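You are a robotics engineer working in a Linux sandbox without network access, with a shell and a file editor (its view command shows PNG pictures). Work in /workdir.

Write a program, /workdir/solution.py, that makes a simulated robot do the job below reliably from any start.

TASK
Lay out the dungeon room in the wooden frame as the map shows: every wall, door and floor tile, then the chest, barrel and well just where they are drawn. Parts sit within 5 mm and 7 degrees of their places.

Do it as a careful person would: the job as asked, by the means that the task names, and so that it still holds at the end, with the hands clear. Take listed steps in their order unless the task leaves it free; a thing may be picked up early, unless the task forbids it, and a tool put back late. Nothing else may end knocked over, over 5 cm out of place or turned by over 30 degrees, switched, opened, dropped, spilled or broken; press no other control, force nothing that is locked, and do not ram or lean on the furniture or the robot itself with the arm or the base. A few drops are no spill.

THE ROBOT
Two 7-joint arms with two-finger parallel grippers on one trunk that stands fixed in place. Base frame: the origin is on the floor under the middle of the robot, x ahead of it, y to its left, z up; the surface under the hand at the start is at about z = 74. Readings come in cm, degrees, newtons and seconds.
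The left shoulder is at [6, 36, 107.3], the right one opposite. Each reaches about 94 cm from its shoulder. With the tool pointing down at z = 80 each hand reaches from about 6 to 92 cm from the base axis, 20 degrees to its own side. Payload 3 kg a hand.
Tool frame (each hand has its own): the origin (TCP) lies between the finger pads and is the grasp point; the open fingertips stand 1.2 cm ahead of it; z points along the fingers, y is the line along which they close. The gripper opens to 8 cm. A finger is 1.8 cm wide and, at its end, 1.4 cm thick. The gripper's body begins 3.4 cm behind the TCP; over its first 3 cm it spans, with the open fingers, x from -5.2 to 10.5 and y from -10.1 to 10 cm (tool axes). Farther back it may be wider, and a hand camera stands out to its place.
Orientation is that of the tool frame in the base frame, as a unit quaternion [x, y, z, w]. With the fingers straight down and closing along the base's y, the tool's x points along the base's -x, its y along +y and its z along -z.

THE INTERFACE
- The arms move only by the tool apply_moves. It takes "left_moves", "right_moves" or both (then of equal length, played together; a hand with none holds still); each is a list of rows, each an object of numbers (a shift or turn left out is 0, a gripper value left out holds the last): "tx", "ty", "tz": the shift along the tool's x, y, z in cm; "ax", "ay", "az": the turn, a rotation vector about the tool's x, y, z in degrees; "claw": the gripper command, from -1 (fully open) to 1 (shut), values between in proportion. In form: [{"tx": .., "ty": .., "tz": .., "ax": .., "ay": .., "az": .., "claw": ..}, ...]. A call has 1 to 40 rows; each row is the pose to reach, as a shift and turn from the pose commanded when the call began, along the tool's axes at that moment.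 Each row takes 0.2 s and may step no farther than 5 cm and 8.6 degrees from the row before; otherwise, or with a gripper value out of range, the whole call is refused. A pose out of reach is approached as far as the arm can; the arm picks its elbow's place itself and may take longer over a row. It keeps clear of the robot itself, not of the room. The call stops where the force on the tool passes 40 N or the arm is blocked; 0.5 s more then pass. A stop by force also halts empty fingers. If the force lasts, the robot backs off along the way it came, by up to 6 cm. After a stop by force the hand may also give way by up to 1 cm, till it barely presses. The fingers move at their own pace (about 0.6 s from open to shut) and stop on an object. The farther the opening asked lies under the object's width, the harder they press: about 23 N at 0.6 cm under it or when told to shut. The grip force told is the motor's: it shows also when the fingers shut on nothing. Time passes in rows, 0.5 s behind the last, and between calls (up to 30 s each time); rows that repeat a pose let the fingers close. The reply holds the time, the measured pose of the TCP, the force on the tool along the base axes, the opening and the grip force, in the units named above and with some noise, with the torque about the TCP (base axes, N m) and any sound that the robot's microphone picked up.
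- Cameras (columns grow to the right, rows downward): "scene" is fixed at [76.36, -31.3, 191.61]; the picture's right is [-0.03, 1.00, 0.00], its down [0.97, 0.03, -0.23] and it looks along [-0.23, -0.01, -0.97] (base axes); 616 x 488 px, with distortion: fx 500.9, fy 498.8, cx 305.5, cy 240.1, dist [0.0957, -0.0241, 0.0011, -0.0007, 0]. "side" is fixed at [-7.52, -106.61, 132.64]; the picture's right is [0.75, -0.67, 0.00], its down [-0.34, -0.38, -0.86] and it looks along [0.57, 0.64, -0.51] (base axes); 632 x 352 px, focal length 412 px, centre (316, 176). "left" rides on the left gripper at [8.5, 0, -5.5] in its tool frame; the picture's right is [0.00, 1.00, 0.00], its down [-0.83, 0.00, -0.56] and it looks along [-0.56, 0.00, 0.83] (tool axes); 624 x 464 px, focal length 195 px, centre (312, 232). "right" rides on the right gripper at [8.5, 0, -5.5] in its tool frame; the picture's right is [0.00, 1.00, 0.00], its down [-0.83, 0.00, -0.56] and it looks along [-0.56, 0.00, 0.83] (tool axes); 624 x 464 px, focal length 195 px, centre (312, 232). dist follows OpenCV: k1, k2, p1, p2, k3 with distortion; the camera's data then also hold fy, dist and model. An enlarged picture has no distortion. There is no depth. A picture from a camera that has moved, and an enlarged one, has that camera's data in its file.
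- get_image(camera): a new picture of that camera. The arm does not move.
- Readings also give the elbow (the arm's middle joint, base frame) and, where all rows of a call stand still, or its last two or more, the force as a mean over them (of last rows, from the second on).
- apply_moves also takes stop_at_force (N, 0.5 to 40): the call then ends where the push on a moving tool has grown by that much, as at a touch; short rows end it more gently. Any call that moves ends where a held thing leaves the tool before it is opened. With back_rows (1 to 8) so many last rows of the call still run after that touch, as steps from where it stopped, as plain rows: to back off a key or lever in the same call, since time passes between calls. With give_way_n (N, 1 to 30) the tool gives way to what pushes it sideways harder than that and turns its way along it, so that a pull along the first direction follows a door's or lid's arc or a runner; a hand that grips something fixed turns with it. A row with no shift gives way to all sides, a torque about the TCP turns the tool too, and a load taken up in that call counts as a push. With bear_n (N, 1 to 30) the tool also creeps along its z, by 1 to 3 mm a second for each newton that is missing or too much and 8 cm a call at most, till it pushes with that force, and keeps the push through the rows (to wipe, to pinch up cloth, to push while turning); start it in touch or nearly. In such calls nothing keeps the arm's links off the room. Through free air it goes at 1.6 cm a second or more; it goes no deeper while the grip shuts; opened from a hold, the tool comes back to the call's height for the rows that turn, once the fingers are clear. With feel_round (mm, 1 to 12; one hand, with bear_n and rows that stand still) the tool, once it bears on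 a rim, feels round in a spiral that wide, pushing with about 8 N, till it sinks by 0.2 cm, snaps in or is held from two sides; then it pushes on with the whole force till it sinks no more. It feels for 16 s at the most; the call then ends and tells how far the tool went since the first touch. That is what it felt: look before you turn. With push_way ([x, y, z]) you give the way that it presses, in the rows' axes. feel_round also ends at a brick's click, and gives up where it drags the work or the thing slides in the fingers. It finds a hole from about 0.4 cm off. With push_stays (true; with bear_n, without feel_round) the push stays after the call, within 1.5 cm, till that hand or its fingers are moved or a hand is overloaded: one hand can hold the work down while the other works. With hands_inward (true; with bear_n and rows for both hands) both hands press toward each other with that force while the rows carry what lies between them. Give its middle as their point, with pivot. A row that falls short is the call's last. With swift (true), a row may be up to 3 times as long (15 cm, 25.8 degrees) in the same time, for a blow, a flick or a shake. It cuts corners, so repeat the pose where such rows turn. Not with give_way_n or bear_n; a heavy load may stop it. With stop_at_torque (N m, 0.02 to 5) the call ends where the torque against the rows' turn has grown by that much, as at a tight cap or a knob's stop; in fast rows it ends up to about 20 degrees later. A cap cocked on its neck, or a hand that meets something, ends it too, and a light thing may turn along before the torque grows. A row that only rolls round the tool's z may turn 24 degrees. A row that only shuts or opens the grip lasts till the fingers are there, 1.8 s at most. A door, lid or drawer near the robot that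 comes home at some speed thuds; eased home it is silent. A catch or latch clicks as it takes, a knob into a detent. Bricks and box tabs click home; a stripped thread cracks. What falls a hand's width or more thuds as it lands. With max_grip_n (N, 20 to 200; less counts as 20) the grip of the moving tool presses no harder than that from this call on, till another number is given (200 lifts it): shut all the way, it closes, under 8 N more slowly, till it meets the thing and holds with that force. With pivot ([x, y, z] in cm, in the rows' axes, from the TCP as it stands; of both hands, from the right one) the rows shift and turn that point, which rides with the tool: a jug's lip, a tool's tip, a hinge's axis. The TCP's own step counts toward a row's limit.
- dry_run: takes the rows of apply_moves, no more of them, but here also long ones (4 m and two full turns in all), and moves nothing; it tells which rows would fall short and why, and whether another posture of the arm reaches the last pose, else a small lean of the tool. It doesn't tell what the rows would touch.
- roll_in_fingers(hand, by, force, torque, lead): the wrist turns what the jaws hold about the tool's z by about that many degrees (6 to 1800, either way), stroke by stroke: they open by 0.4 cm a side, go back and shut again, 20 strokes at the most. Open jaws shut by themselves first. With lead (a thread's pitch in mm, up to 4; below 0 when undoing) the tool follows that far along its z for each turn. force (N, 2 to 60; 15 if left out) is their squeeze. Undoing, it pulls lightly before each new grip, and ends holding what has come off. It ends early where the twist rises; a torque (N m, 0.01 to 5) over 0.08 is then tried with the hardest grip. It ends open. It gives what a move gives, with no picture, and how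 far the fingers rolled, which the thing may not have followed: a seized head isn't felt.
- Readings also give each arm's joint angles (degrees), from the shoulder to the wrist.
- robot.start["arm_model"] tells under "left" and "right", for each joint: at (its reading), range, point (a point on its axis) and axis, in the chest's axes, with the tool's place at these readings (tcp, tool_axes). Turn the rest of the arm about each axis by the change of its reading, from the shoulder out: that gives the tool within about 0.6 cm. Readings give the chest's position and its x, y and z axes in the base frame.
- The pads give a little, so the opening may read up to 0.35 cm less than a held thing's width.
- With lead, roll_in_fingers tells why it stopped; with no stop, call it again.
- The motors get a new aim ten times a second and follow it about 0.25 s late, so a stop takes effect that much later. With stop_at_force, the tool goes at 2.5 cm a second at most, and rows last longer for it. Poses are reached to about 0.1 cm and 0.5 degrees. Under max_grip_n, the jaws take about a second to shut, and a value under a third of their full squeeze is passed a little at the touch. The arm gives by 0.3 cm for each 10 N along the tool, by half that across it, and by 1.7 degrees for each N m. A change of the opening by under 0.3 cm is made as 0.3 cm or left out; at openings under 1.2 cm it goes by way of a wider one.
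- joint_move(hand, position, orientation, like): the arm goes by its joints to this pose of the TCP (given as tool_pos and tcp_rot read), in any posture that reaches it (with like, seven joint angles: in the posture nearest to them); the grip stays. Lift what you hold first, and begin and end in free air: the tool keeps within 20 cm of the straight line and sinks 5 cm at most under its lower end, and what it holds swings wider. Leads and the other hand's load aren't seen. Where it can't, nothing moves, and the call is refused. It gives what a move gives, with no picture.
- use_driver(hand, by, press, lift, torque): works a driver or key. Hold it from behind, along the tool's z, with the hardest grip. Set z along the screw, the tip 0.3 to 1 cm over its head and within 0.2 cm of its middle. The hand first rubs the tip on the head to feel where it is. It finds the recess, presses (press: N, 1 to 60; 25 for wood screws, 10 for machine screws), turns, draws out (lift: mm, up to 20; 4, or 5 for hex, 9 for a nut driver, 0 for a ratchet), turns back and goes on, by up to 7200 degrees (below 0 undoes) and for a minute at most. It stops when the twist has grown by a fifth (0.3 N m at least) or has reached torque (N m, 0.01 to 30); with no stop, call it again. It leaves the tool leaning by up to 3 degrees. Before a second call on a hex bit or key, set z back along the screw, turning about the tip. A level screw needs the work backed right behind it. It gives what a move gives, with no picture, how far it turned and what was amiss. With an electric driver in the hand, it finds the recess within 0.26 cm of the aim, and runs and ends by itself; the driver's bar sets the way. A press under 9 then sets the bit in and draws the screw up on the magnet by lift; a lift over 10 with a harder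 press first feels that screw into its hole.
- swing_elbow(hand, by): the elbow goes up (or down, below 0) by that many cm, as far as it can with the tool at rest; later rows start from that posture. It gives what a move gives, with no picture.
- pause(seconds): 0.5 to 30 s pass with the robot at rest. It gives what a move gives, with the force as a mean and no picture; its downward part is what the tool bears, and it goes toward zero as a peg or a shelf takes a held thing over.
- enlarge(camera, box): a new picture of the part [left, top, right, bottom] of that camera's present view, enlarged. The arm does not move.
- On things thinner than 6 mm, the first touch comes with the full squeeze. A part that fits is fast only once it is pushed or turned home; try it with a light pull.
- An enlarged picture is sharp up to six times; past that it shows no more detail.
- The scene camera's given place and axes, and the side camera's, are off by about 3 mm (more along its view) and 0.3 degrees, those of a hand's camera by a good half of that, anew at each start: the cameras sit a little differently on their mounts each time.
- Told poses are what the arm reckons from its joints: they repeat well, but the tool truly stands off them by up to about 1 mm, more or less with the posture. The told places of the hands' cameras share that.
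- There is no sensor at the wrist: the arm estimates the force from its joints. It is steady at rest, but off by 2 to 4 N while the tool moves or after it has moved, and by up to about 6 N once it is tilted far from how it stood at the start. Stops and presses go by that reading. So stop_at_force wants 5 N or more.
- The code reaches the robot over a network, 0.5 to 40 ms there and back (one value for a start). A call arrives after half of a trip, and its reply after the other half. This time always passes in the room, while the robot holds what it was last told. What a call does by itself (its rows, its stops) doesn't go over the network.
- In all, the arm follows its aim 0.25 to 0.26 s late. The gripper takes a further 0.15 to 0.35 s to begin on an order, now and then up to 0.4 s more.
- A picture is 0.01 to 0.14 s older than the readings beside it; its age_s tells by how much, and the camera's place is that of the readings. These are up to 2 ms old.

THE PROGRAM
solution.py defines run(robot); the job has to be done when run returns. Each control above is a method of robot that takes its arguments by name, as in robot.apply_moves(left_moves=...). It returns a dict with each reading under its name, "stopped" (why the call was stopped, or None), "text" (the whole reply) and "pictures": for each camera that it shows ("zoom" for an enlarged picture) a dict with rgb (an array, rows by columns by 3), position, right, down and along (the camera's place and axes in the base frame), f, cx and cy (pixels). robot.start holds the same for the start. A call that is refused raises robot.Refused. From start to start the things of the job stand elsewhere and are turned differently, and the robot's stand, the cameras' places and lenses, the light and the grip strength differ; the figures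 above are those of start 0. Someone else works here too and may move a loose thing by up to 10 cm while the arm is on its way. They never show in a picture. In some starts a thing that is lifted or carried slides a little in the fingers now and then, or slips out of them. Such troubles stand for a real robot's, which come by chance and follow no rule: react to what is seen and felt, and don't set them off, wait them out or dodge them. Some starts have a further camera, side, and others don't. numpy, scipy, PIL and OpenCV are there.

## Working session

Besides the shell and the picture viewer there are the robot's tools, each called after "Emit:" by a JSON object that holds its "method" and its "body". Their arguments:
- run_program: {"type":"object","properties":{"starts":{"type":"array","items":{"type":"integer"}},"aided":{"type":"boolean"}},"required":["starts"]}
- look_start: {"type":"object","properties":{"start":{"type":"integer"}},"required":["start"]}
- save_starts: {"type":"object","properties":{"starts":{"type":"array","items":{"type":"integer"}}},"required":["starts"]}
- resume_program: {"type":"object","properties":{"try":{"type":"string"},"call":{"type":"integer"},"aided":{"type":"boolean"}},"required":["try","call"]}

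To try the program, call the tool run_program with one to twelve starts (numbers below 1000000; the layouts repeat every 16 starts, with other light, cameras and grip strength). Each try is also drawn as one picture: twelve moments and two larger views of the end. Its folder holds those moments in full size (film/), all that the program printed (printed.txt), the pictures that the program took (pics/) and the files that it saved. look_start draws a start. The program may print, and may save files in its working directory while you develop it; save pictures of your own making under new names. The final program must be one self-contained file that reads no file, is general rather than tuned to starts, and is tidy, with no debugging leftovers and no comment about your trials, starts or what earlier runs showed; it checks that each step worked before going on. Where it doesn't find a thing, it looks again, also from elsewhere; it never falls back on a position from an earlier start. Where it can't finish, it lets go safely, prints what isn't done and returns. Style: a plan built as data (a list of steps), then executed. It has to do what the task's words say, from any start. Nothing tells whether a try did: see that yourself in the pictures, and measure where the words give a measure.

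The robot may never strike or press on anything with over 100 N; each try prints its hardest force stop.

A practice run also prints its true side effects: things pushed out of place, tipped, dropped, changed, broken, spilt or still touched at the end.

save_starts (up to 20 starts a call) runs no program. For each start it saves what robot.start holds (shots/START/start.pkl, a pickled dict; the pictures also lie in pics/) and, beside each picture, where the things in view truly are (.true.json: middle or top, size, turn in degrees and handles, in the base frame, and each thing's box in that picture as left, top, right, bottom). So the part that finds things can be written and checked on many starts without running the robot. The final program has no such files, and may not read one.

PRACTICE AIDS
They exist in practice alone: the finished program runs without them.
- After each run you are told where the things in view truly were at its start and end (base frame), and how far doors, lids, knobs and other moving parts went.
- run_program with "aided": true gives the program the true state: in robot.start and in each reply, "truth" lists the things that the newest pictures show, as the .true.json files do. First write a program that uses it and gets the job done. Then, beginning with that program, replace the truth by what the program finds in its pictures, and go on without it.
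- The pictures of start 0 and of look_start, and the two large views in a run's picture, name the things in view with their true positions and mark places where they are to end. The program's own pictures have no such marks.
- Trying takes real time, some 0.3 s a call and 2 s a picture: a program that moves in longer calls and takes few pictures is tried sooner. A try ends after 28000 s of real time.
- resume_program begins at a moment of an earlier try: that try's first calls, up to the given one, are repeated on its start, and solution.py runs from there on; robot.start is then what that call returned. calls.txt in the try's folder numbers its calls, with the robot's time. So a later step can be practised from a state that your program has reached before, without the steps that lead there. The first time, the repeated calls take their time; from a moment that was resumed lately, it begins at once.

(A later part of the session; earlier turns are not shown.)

```bash
cd /workdir && grep -v "^.*  grip" runs/033_start104/log.txt | cut -c1-260 | sed -n 1,190p
```

```text
[26 p7] STEP #0 finding the pieces j [-24. -14.  36.] off [ 0.06  0.03 -0.03]
[84 p22] recognise 55s 19 wall(37.2,-30.7,-85) wall(42.3,-16.1,177) corner(58.7,-67.7,70) door corner(56.4,-54.2,91) corner(88.4,-66.0,-166) wall(61.6,-16.7,114) corner(63.2,12.1,-145) door(52.5,-5.6,81) wall(68.4,-72.9,-177) door(64.4,-87.3,-92) flagstone(43.
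[84 p22] STEP #1 the flagstone at (2.5, 2.5) j [-15.  32. -27.] off [ 0.13 -0.06 -0.03]
[84 p22]  MOVE flagstone (43.6,-63.3,74.1 y64 t0) hand [ -0.  -0. -26.] -> (63.8,-34.6,75.0 y90 t0) [-0. -0. -0.] w5.08 c0.0 s0,0 way0.6 
[113 p23]   fit 0.94 moved [-0.01  0.06  2.78]
[119 p24]   fit 0.96 moved [ 0.04 -0.06  0.24]
[125 p25]   skin 0.88 in hand axes [-0.   -0.   -0.    0.   -0.03 -0.  ] at [ 2.93  2.94  1.93 -0.43  0.06 90.  ]
[130 p26]   skin 0.90 in hand axes [-0.   -0.    0.01  0.    0.36  0.  ] at [ 2.55  2.54 -0.01  0.25  0.48 90.  ]
[130 p26]   seat True [ 0.01 -0.02 -0.01  0.47  0.15  0.01] [0.6, -1.7, 3.5]
[134 p27]   skin 0.80 in hand axes [-0.06  0.01  0.    0.    0.   -0.05] at [ 2.61  2.55 -0.    0.   -0.   90.06]
[134 p27] STEP #2 the grate at (2.5, -2.5) j [ 13.  27. -11.] off [ 0.02  0.01 -0.  ]
[134 p27]  MOVE grate (47.7,-77.4,74.1 y63 t0) hand [ 0. -0. 63.] -> (63.8,-39.6,75.0 y90 t0) [ 0. -0. 90.] w5.08 c0.0 s0,0 way0.6 
[138 p28]   fit 0.71 moved [-0.26 -0.14 -0.05]
[144 p29]   fit 0.98 moved [0.1  0.02 0.34]
[151 p30]   skin 0.94 in hand axes [ 0.   -0.   -0.    0.   -0.15 -0.  ] at [ 3.08 -2.99  1.96  0.11  0.2  90.01]
[156 p31]   skin 0.94 in hand axes [ 0.    0.   -0.   -0.    0.11 -0.  ] at [ 2.58 -2.56 -0.04  0.04  0.23 90.01]
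[156 p31]   seat True [-0.03 -0.05 -0.04  0.17  0.13  0.01] [0.7, -0.5, 1.8]
[160 p32]   skin 0.91 in hand axes [ 0.01  0.    0.   -0.   -0.    0.04] at [ 2.58 -2.57 -0.   -0.    0.   89.97]
[160 p32] STEP #3 the flagstone at (-2.5, 2.5) j [-4. 27.  0.] off [ 0.03 -0.08 -0.  ]
[160 p32]  MOVE flagstone (56.1,2.4,74.1 y61 t0) hand [ 0. -0. 61.] -> (58.8,-34.6,75.0 y-0 t0) [-0. -0. -0.] w5.08 c0.0 s0,0 way0.6 
[165 p33]   fit 0.94 moved [ 0.1   0.09 -0.58]
[171 p34]   fit 0.93 moved [0.05 0.03 0.66]
[176 p35]   skin 0.78 in hand axes [-0.    0.    0.    0.    0.09 -0.  ] at [-2.96  3.02  2.05 -0.04  0.09  0.22]
[181 p36]   skin 0.87 in hand axes [ 0.    0.    0.   -0.   -0.04 -0.  ] at [-2.59  2.6   0.    0.07 -0.01 -0.28]
[181 p36]   seat True [-0.06  0.07  0.    0.07 -0.01 -0.28] [-0.9, -1.9, 2.5]
[185 p37]   skin 0.81 in hand axes [-0.04 -0.    0.   -0.    0.    0.14] at [-2.55  2.6  -0.    0.    0.   -0.42]
[185 p37] STEP #4 the flagstone at (-2.5, -2.5) j [ 19.  22. -16.] off [-0.04 -0.01  0.01]
[185 p37]  MOVE flagstone (43.7,4.5,74.1 y62 t0) hand [ -0.  -0. -28.] -> (58.8,-41.8,75.0 y90 t0) [-0. -0. -0.] w5.08 c0.0 s0,0 way0.6 
[190 p38]   fit 0.90 moved [0.16 0.19 0.36]
[196 p39]   fit 0.96 moved [-0.05 -0.07  0.07]
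[202 p40]   skin 0.85 in hand axes [ 0.   -0.   -0.01  0.    0.01 -0.  ] at [-2.96 -5.24  2.04 -0.08  0.03 90.19]
[207 p41]   skin 0.91 in hand axes [ 0.   -0.    0.    0.   -0.06 -0.  ] at [-2.54 -4.75  0.01 -0.03 -0.09 89.65]
[207 p41]   seat True [-0.02  0.01  0.01 -0.07 -0.04 -0.35] [-1.6, -1.7, 4.0]
[211 p42]   skin 0.82 in hand axes [-0.04 -0.    0.   -0.   -0.   -0.32] at [-2.5  -4.75 -0.   -0.    0.   89.97]
[211 p42] STEP #5 pushing the flagstone at (-2.5, -2.5) home j [  5.  22. -11.] off [-0.01 -0.    0.  ]
[223 p44]   skin 0.92 in hand axes [-0.1  -0.02  0.   -0.   -0.   -0.68] at [-2.52 -2.42 -0.   -0.   -0.   90.68]
[223 p44] STEP #6 checking the floor j [-13.  26.   5.] off [ 0.04 -0.07 -0.04]
[248 p56]   through []
[248 p56]  REVISE 0s at [ 61.3 -37.1  75. ] [45, 49, 53] [] lost []
[248 p56] STEP #8 keeping the chest in reach j [ 13.  16. -12.] off [0.07 0.07 0.01]
[248 p56] STEP #9 keeping the barrel in reach j [ 13.  16. -12.] off [0.07 0.07 0.01]
[248 p56] STEP #10 keeping the well in reach j [ 13.  16. -12.] off [0.07 0.07 0.01]
[248 p56] STEP #11 the wall at (7.6, -2.5) j [ 13.  16. -12.] off [0.07 0.07 0.01]
[248 p56]  MOVE wall (68.5,-53.5,74.1 y163 t0) hand [ -0.  -0. -17.] -> (68.9,-39.6,75.1 y-90 t2) [-0. -2. 90.] w1.06 c0.0 s0,0 way0.6 
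[258 p57]   fit 0.87 moved [-0.07 -0.06  1.06]
[262 p58]   fit 1.00 moved [-0.06  0.03  0.83]
[267 p59]   skin 0.73 in hand axes [-0.    0.    0.02 -0.   -0.67  0.  ] at [  9.63  -4.52   1.92   4.76  -3.64 -90.15]
[273 p60]   skin 0.74 in hand axes [-0.    0.   -0.02 -0.   -0.13 -0.  ] at [  7.62  -2.63   0.06   2.13  -2.07 -89.65]
[273 p60]   seat True [ 0.1   0.03 -0.05  0.18  0.04  0.33] [-0.2, -0.4, 1.9]
[276 p61]   skin 0.78 in hand axes [ 0.03  0.05  0.   -0.   -0.    0.54] at [  7.57  -2.64  -0.     0.03   0.01 -90.21]
[276 p61] STEP #12 the wall at (7.6, 2.5) j [-22.  37.  19.] off [ 0.05 -0.08 -0.01]
[276 p61]  MOVE wall (61.6,-16.7,74.1 y114 t0) hand [ -0.  -0. -66.] -> (68.9,-34.6,75.1 y-90 t2) [-0. -2. 90.] w1.06 c0.0 s0,0 way0.9 
[283 p62]   fit 0.92 moved [-0.03 -0.08 -0.34]
[287 p63]   fit 1.00 moved [-0.02  0.06  0.62]
[293 p64]   skin 0.66 in hand axes [ 0.   -0.   -0.   -0.   -0.03 -0.  ] at [  8.1    4.42   2.01   3.77  -4.03 -90.34]
[298 p65]   skin 0.47 in hand axes [ 0.   -0.   -0.05 -0.    0.69 -0.  ] at [  7.67   2.47   0.11   1.37  -2.64 -89.79]
[298 p65]   seat True [ 0.06  0.08 -0.    0.05 -0.8   0.21] [-3.0, -0.8, 1.9]
[301 p66]   skin 0.52 in hand axes [-0.01  0.04  0.   -0.    0.    0.27] at [  7.63   2.49  -0.     0.01   0.01 -90.07]
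[301 p66] STEP #13 the door at (2.5, -7.6) j [-19.  38.  22.] off [ 0.05 -0.1  -0.01]
[301 p66]  MOVE door (52.5,-5.6,74.1 y81 t0) hand [ 0. -0. 81.] -> (63.8,-44.7,75.0 y180 t0) [  0.   0. 180.] w1.06 c0.0 s0,0 way0.0 
[305 p67]   fit 0.94 moved [ 0.04 -0.11 -0.22]
[309 p68]   fit 1.00 moved [ 0.05 -0.03  0.74]
[316 p69]   skin 0.72 in hand axes [-0.   -0.    0.01  0.    0.07  0.  ] at [   4.81   -9.41    1.93    0.7    -7.79 -179.47]
[322 p70]   skin 0.73 in hand axes [-0.   -0.   -0.02 -0.    0.16 -0.  ] at [  2.6   -7.69  -0.02  -0.45   0.07 179.84]
[322 p70]   seat True [-0.07  0.1  -0.02  0.04  0.29 -0.16] [-1.6, 0.9, 3.5]
[325 p71]   skin 0.74 in hand axes [-0.05 -0.03  0.    0.   -0.    0.68] at [  2.57  -7.66  -0.    -0.    -0.   179.16]
[325 p71] STEP #14 the wall at (-2.5, -7.6) j [-31.  30.  20.] off [0.15 0.   0.  ]
[325 p71]  MOVE wall (68.4,-72.9,74.1 y-177 t0) hand [ 0. -0.  3.] -> (58.8,-44.7,75.0 y180 t0) [-0. -0. -0.] w1.06 c0.0 s0,0 way0.0 
[332 p72]   fit 0.94 moved [-0.04  0.21 -0.14]
[336 p73]   fit 1.00 moved [-0.01  0.07  0.25]
[341 p74]   skin 0.86 in hand axes [-0.   -0.    1.27  0.   -0.02 -0.  ] at [ -4.58  -9.69   0.68  -0.5    7.45 179.83]
[348 p75]   skin 0.87 in hand axes [-0.   -0.   -0.02  0.    0.01  0.  ] at [  -2.57   -7.65    0.06   -0.21   -0.14 -179.79]
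[348 p75]   seat True [ 0.04  0.06  0.06  0.09 -0.13  0.21] [-3.3, 0.5, 4.0]
[351 p76]   skin 0.90 in hand axes [-0.06  0.03 -0.   -0.   -0.    0.12] at [  -2.5    -7.62   -0.      0.     -0.   -179.91]
[351 p76] STEP #15 the wall at (2.5, 7.6) j [  6.  23. -17.] off [-0.02  0.02 -0.03]
[351 p76]  MOVE wall (42.3,-16.1,74.1 y177 t0) hand [  0.   0. 177.] -> (63.8,-29.5,75.0 y-0 t0) [-0. -0. -0.] w1.06 c0.0 s0,0 way0.0 
[358 p77]   fit 0.95 moved [-0.09  0.   -2.64]
[362 p78]   fit 1.00 moved [-0.02  0.01  0.04]
[368 p79]   skin 0.68 in hand axes [-0.16  0.    0.2   0.    0.75 -0.  ] at [4.5  9.6  1.83 5.11 0.47 0.13]
[374 p79]   STOP stopped in row 21 (right hand): the force on the tool changed by as much as was asked; the commanded pose now  [ 63.79 -27.61  80.95] [0.1, -2.3, 0.0] 1.06
[374 p80]   skin 0.70 in hand axes [ 0.06  0.   -0.08 -0.    0.08 -0.  ] at [ 2.51  7.55  0.81  0.18  0.52 -0.36]
[374 p80]   seat False [-0.02 -0.04  0.81  0.18  0.52 -0.36] [0.1, -2.3, 0.0]
[377 p81]   skin 0.68 in hand axes [-0.    0.   -0.01  0.   -0.03  0.  ] at [ 4.45  9.62  1.98  4.66 -0.27  0.06]
[383 p81]   STOP stopped in row 19 (right hand): the force on the tool changed by as much as was asked; the commanded pose now  [ 63.98 -27.79  81.16] [-0.3, 0.1, 4.1] 1.06
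[383 p82]   skin 0.70 in hand axes [-0.    0.   -0.02  0.   -0.05  0.  ] at [2.77 7.56 0.89 2.66 0.1  0.19]
[383 p82]   seat False [ 0.24 -0.03  0.89  2.66  0.1   0.19] [-0.3, 0.1, 4.1]
[386 p83]   skin 0.68 in hand axes [-0.    0.   -0.02 -0.    0.06 -0.  ] at [ 4.45  9.43  1.88  4.6  -0.08  0.21]
[392 p83]   STOP stopped in row 20 (right hand): the force on the tool changed by as much as was asked; the commanded pose now  [ 63.74 -27.9   81.08] [-1.0, 0.9, 1.5] 1.06
[392 p84]   skin 0.70 in hand axes [-0.    0.   -0.04  0.    0.   -0.  ] at [ 2.48  7.35  0.86  1.97  0.26 -0.31]
[392 p84]   seat False [-0.05 -0.24  0.86  1.97  0.26 -0.31] [-1.0, 0.9, 1.5]
[396 p85]   skin 0.67 in hand axes [-0.    0.   -0.03 -0.    0.1  -0.  ] at [ 4.51  9.5   1.91  4.68 -0.11 -0.19]
[401 p85]   STOP stopped in row 22 (right hand): the force on the tool changed by as much as was asked; the commanded pose now  [ 63.97 -27.26  80.93] [0.4, -0.3, 1.1] 1.06
[401 p86]   skin 0.70 in hand axes [-0.    0.   -0.06 -0.   -0.1  -0.  ] at [2.75 7.8  0.78 0.06 0.27 0.16]
[401 p86]   seat False [0.22 0.21 0.78 0.06 0.27 0.16] [0.4, -0.3, 1.1]
[405 p86] TROUBLE the wall does not go down [ 65.8  -27.55  77.03]
[405 p86] STEP #16 recovering j [ 23.  31. -14.] off [ 0.    0.   -0.02]
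[407 p86]   STOP stopped in row 9 (right hand): the held thing left the tool; the commanded pose is now the measured one [ 62.49 -13.18  81.32] [-0.4, 0.9, -0.2] 0.0
[407 p86] TROUBLE the wall slipped out of the fingers [ 62.54 -14.3   77.82]
[407 p86] STEP #17 recovering j [ 36.  33. -14.] off [ 0.    0.   -0.02]
[435 p98]   through [('grate', np.float64(0.052))]
[435 p98]  REVISE 5s at [ 65.8 -27.5  77. ] [87, 91, 95] ['wall(62.6,-15.1,76.1 y-0 t0)->(64.8,-20.2,74.1 y-1 t0)'] lost []
[435 p98] STEP #18 recovering j [-1. 24.  8.] off [ 0.1  -0.06  0.01]
[467 p110]   through []
[467 p110]  REVISE 0s at [ 62.5 -14.3  77.8] [99, 103, 107] [] lost []
[467 p110] STEP #19 the wall at (2.5, 7.6) j [ 43.  24. -20.] off [0.04 0.07 0.01]
[467 p110]  MOVE wall (64.8,-20.2,74.1 y-1 t0) hand [-0. -0. -1.] -> (63.8,-29.5,75.0 y-0 t0) [-0. -0. -0.] w1.06 c0.0 s0,0 way0.0 
[474 p111]   fit 0.91 moved [-0.01  0.07 -0.26]
[478 p112]   fit 1.00 moved [ 0.   -0.06 -0.18]
[480 p113]   skin 0.91 in hand axes [ 0.    0.    0.01  0.    0.02 -0.  ] at [ 4.5   9.59  1.97  4.85 -0.12 -0.09]
[486 p113]   STOP stopped in row 19 (right hand): the force on the tool changed by as much as was asked; the commanded pose now  [ 63.96 -27.69  81.25] [-2.5, 0.2, 2.1] 1.06
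[486 p114]   skin 0.85 in hand axes [ 0.    0.   -0.02 -0.   -0.09 -0.  ] at [ 2.74  7.72  1.02  2.77 -0.    0.22]
[486 p114]   seat False [ 0.21  0.13  1.02  2.77 -0.    0.22] [-2.5, 0.2, 2.1]
[490 p115]   skin 0.89 in hand axes [ 0.    0.   -0.01 -0.    0.03 -0.  ] at [ 4.56  9.6   1.93  4.83 -0.27  0.22]
[495 p115]   STOP stopped in row 20 (right hand): the force on the tool changed by as much as was asked; the commanded pose now  [ 64.01 -27.51  81.14] [-0.2, -1.1, 1.9] 1.06
[495 p116]   skin 0.88 in hand axes [-0.    0.   -0.02  0.   -0.   -0.  ] at [ 2.8   7.75  0.96  1.67 -0.05  0.18]
[495 p116]   seat False [ 0.27  0.16  0.96  1.67 -0.05  0.18] [-0.2, -1.1, 1.9]
[499 p117]   skin 0.90 in hand axes [-0.    0.   -0.01 -0.    0.02  0.  ] at [4.53 9.55 1.96 4.93 0.13 0.22]
[504 p117]   STOP stopped in row 14 (right hand): the force on the tool changed by as much as was asked; the commanded pose now  [ 64.25 -27.55  81.41] [-2.7, -0.7, -0.5] 1.06
[504 p118]   skin 0.89 in hand axes [-0.   -0.   -0.01 -0.    0.02  0.  ] at [ 2.99  8.    1.13  4.92 -0.15 -0.19]
[504 p118]   seat False [ 0.46  0.41  1.13  4.92 -0.15 -0.19] [-2.7, -0.7, -0.5]
[507 p119]   skin 0.90 in hand axes [-0.   -0.   -0.01 -0.   -0.03 -0.  ] at [ 4.59  9.59  1.99  5.   -0.27 -0.17]
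[511 p119]   STOP stopped in row 13 (right hand): the force on the tool changed by as much as was asked; the commanded pose now  [ 64.67 -27.25  81.4 ] [0.6, -1.3, 0.4] 1.06
[511 p120]   skin 0.89 in hand axes [-0.   -0.   -0.02 -0.    0.02  0.  ] at [ 3.44  8.3   1.12  4.85 -0.03  0.38]
[511 p120]   seat False [ 0.91  0.71  1.12  4.85 -0.03  0.38] [0.6, -1.3, 0.4]
[515 p120] TROUBLE the wall does not go down [ 65.86 -27.5   76.98]
[515 p120] STEP #20 recovering j [13. 31. -4.] off [-0.02 -0.    0.01]
[521 p120]   STOP stopped in row 10 (right hand): the force on the tool changed by as much as was asked; the commanded pose now  [57.79 -7.29 79.25] [-1.4, -0.1, 1.4] 1.06
[524 p121]   fit 0.99 moved [ 0.02  0.01 -0.41]
[524 p121] STEP #21 recovering j [35. 29. -6.] off [-0.03 -0.01  0.02]
[553 p133]   through [('grate', np.float64(0.033))]
[553 p133]  REVISE 0s at [ 65.9 -27.5  77. ] [122, 126, 130] [] lost []
[553 p133] STEP #22 the wall at (2.5, 7.6) j [-3. 24. 10.] off [ 0.13 -0.04 -0.02]
[553 p133]  MOVE wall (57.8,-9.3,74.1 y-0 t0) hand [  0.   0. 180.] -> (63.8,-29.5,75.0 y-0 t0) [  0.   0. 180.] w1.06 c0.0 s0,0 way0.0 
[559 p134]   fit 0.97 moved [0.06 0.02 1.23]
[563 p135]   fit 0.99 moved [0.02 0.11 0.18]
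[567 p136]   skin 0.79 in hand axes [ 0.   -0.    0.01 -0.    0.06 -0.  ] at [ 4.59  9.58  1.97  5.1  -0.37  0.16]
[572 p136]   STOP stopped in row 19 (right hand): the force on the tool changed by as much as was asked; the commanded pose now  [ 64.03 -27.61  81.16] [0.1, -1.6, 1.1] 1.06
[572 p137]   skin 0.80 in hand axes [ 0.   -0.   -0.02 -0.    0.11  0.  ] at [ 2.8   7.73  0.99  2.16 -0.13  0.11]
[572 p137]   seat False [ 0.27  0.14  0.99  2.16 -0.13  0.11] [0.1, -1.6, 1.1]
[576 p138]   skin 0.80 in hand axes [ 0.   -0.   -0.01 -0.   -0.02 -0.  ] at [ 4.56  9.61  1.98  5.46 -0.    0.17]
[581 p138]   STOP stopped in row 20 (right hand): the force on the tool changed by as much as was asked; the commanded pose now  [ 64.04 -27.55  81.12] [1.2, -1.3, 0.8] 1.06
[581 p139]   skin 0.79 in hand axes [ 0.   -0.   -0.02 -0.   -0.02  0.  ] at [ 2.81  7.78  0.99  1.97 -0.11 -0.06]
[581 p139]   seat False [ 0.28  0.19  0.99  1.97 -0.11 -0.06] [1.2, -1.3, 0.8]
[585 p140]   skin 0.79 in hand axes [ 0.   -0.01 -0.01  0.    0.02  0.  ] at [ 4.51  9.57  1.94  5.23  0.11 -0.1 ]
[590 p140]   STOP stopped in row 19 (right hand): the force on the tool changed by as much as was asked; the commanded pose now  [ 63.79 -28.12  81.17] [-1.1, 0.9, 1.8] 1.06
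[590 p141]   skin 0.77 in hand axes [ 0.   -0.01 -0.04  0.   -0.02  0.  ] at [ 2.55  7.26  1.02  2.88 -0.09 -0.  ]
[590 p141]   seat False [ 0.02 -0.33  1.02  2.88 -0.09 -0.  ] [-1.1, 0.9, 1.8]
[594 p142]   skin 0.79 in hand axes [ 0.   -0.   -0.02  0.   -0.06  0.  ] at [ 4.47  9.55  1.88  4.51 -0.01  0.14]
[599 p142]   STOP stopped in row 20 (right hand): the force on the tool changed by as much as was asked; the commanded pose now  [ 64.08 -27.83  81.24] [-0.4, -1.1, 3.4] 1.06
[599 p143]   skin 0.79 in hand axes [ 0.01 -0.   -0.04 -0.   -0.01 -0.  ] at [ 2.79  7.6   1.    3.05 -0.11  0.06]
[599 p143]   seat False [ 0.26  0.01  1.    3.05 -0.11  0.06] [-0.4, -1.1, 3.4]
[602 p143] TROUBLE the wall does not go down [ 65.77 -27.62  76.87]
[602 p143] STEP #23 recovering j [-12.  33.  20.] off [ 0.1   0.   -0.05]
[610 p143]   STOP stopped in row 10 (right hand): the force on the tool changed by as much as was asked; the commanded pose now  [44.38 -2.61 79.19] [-0.5, -1.1, 1.8] 1.06
[612 p144]   fit 0.99 moved [0.07 0.08 0.42]
[612 p144] STEP #24 recovering j [17. 20. 22.] off [ 0.16 -0.   -0.04]
[639 p156]   through [('grate', np.float64(0.037))]
[639 p156]  REVISE 0s at [ 65.8 -27.6  76.9] [145, 149, 153] [] lost []
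[639 p156] STEP #25 the wall at (2.5, 7.6) j [ 33.  24. -24.] off [0.07 0.05 0.01]
[639 p156]  MOVE wall (44.5,-4.6,74.1 y0 t0) hand [ -0.   0. 180.] -> (63.8,-29.5,75.0 y-0 t0) [  0.   0. 180.] w1.06 c0.0 s0,0 way0.0 
[650 p157]   fit 0.97 moved [ 0.01 -0.01  0.29]
[654 p158]   fit 0.99 moved [ 0.01  0.03 -0.38]
[659 p159]   skin 0.71 in hand axes [ 0.   -0.    0.02  0.   -0.13  0.  ] at [ 4.61  9.67  2.03  4.89 -0.22  0.27]
[663 p159]   STOP stopped in row 14 (right hand): the force on the tool changed by as much as was asked; the commanded pose now  [ 64.37 -27.52  81.37] [-1.0, 0.2, 1.4] 1.06
[663 p160]   skin 0.74 in hand axes [ 0.   -0.   -0.02  0.    0.13  0.  ] at [ 3.14  8.07  1.1   4.64 -0.07 -0.08]
[663 p160]   seat False [ 0.61  0.48  1.1   4.64 -0.07 -0.08] [-1.0, 0.2, 1.4]
[667 p161]   skin 0.71 in hand axes [ 0.   -0.   -0.   -0.   -0.03  0.  ] at [ 4.58  9.6   1.91  5.2  -0.27 -0.12]
[673 p161]   STOP stopped in row 19 (right hand): the force on the tool changed by as much as was asked; the commanded pose now  [ 64.03 -27.86  81.24] [-3.9, 1.3, 2.5] 1.06
[673 p162]   skin 0.72 in hand axes [ 0.   -0.   -0.02 -0.    0.03  0.  ] at [2.76 7.57 1.01 3.   0.06 0.1 ]
[673 p162]   seat False [ 0.23 -0.02  1.01  3.    0.06  0.1 ] [-3.9, 1.3, 2.5]
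[676 p163]   skin 0.71 in hand axes [ 0.   -0.   -0.01  0.    0.01  0.  ] at [4.43 9.45 1.89 4.55 0.06 0.06]
[680 p163]   STOP stopped in row 12 (right hand): the force on the tool changed by as much as was asked; the commanded pose now  [ 64.3  -27.43  81.35] [-0.4, 0.1, 2.3] 1.06
[680 p164]   skin 0.74 in hand axes [ 0.   -0.   -0.01  0.    0.02  0.  ] at [ 3.1   8.1   1.06  4.15 -0.1   0.19]
[680 p164]   seat False [ 0.57  0.51  1.06  4.15 -0.1   0.19] [-0.4, 0.1, 2.3]
[684 p165]   skin 0.71 in hand axes [ 0.   -0.   -0.01 -0.   -0.05  0.  ] at [4.51 9.55 1.96 4.93 0.17 0.14]
[689 p165]   STOP stopped in row 20 (right hand): the force on the tool changed by as much as was asked; the commanded pose now  [ 64.03 -27.8   81.22] [0.0, 0.4, 0.6] 1.06
[689 p166]   skin 0.73 in hand axes [ 0.09 -0.   -0.1  -0.   -0.52  0.  ] at [ 2.89  7.6   1.08  2.75  0.11 -0.12]
[689 p166]   seat False [ 0.36  0.01  1.08  2.75  0.11 -0.12] [0.0, 0.4, 0.6]
[692 p166] TROUBLE the wall does not go down [ 65.74 -27.62  76.86]
[692 p166] STEP #26 recovering j [-15.  34.  24.] off [ 0.15  0.   -0.  ]
[703 p167]   fit 0.99 moved [-0.02 -0.03  0.45]
[703 p167] STEP #27 recovering j [22. 36. 24.] off [ 0.13 -0.   -0.02]
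[730 p179]   through []
[730 p179]  REVISE 0s at [ 65.7 -27.6  76.9] [168, 172, 176] [] lost []
[730 p179] STEP #28 the wall at (2.5, 7.6) j [ 29.  23. -20.] off [0.04 0.09 0.  ]
[730 p179]  MOVE wall (37.2,-30.7,74.1 y-85 t0) hand [ 0.  0. 95.] -> (63.8,-29.5,75.0 y-0 t0) [  0.   0. 180.] w1.06 c0.0 s0,0 way0.0 
[740 p180]   fit 0.98 moved [0.09 0.07 1.04]
[745 p181]   fit 0.99 moved [-0.   -0.    0.22]
[749 p182]   skin 0.65 in hand axes [-0.    0.    0.03 -0.    0.03  0.  ] at [ 4.63  9.76  2.    5.29 -0.16 -0.06]
[753 p182]   STOP stopped in row 12 (right hand): the force on the tool changed by as much as was asked; the commanded pose now  [ 64.54 -27.39  81.38] [-0.1, -0.3, 3.0] 1.06
```

View /workdir/runs/033_start104/film.png

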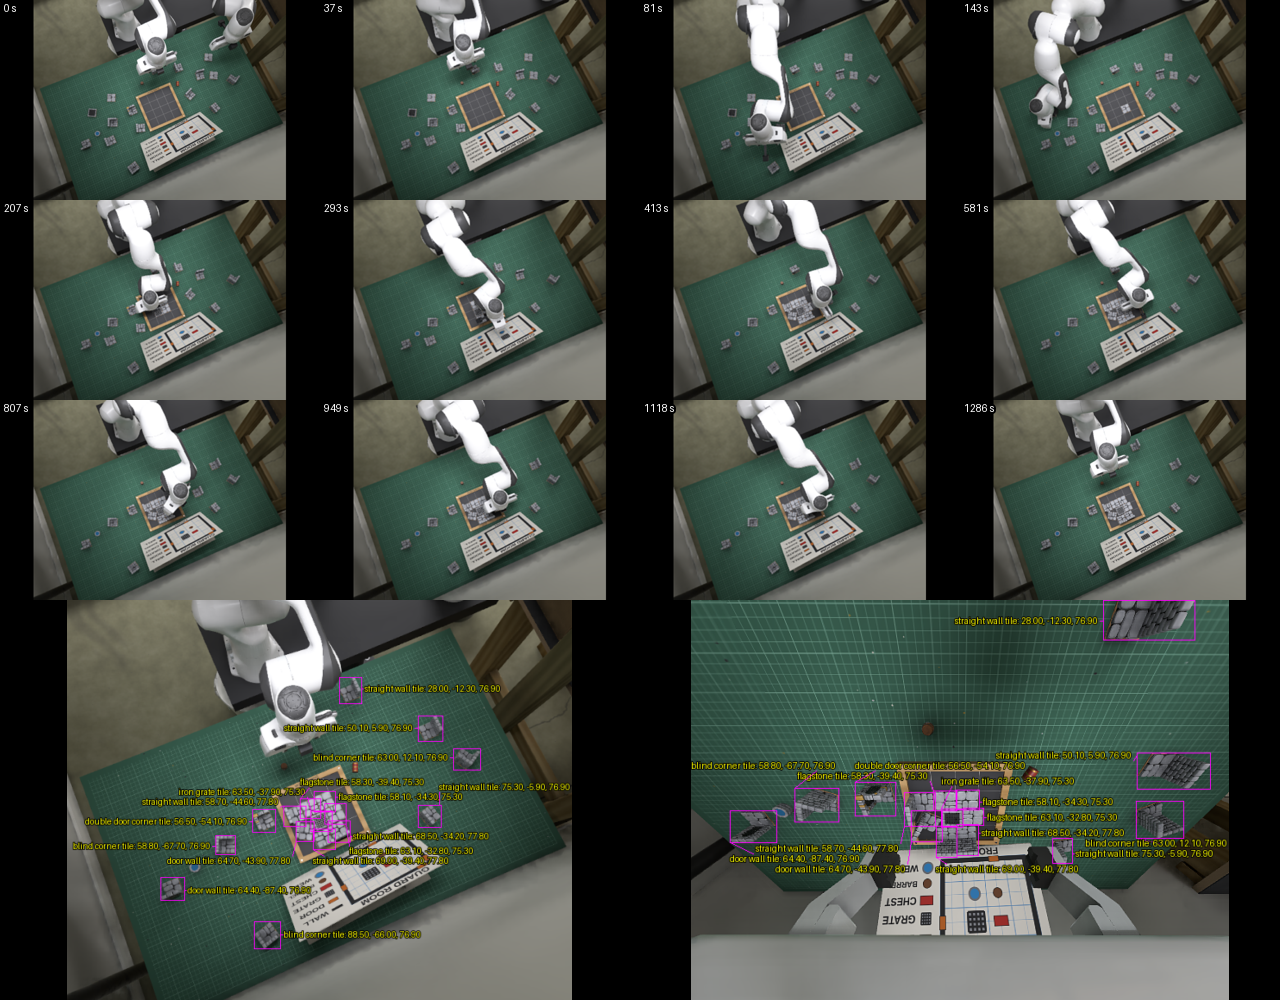

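```bash
cd /workdir && cat dev/sheet.py && python dev/sheet.py 033_start104 71 72 74 75 76 79 87 91 95
```

```text
from data import *
d,view=run_log(glob.glob('runs/'+sys.argv[1]+'*')[0])
ims=[drawn(view(int(n)),[],1.2) for n in sys.argv[2:]]
lib.save('dev/o.png',lib.sheet(ims,3,0.8 if len(ims)>6 else 1))
```

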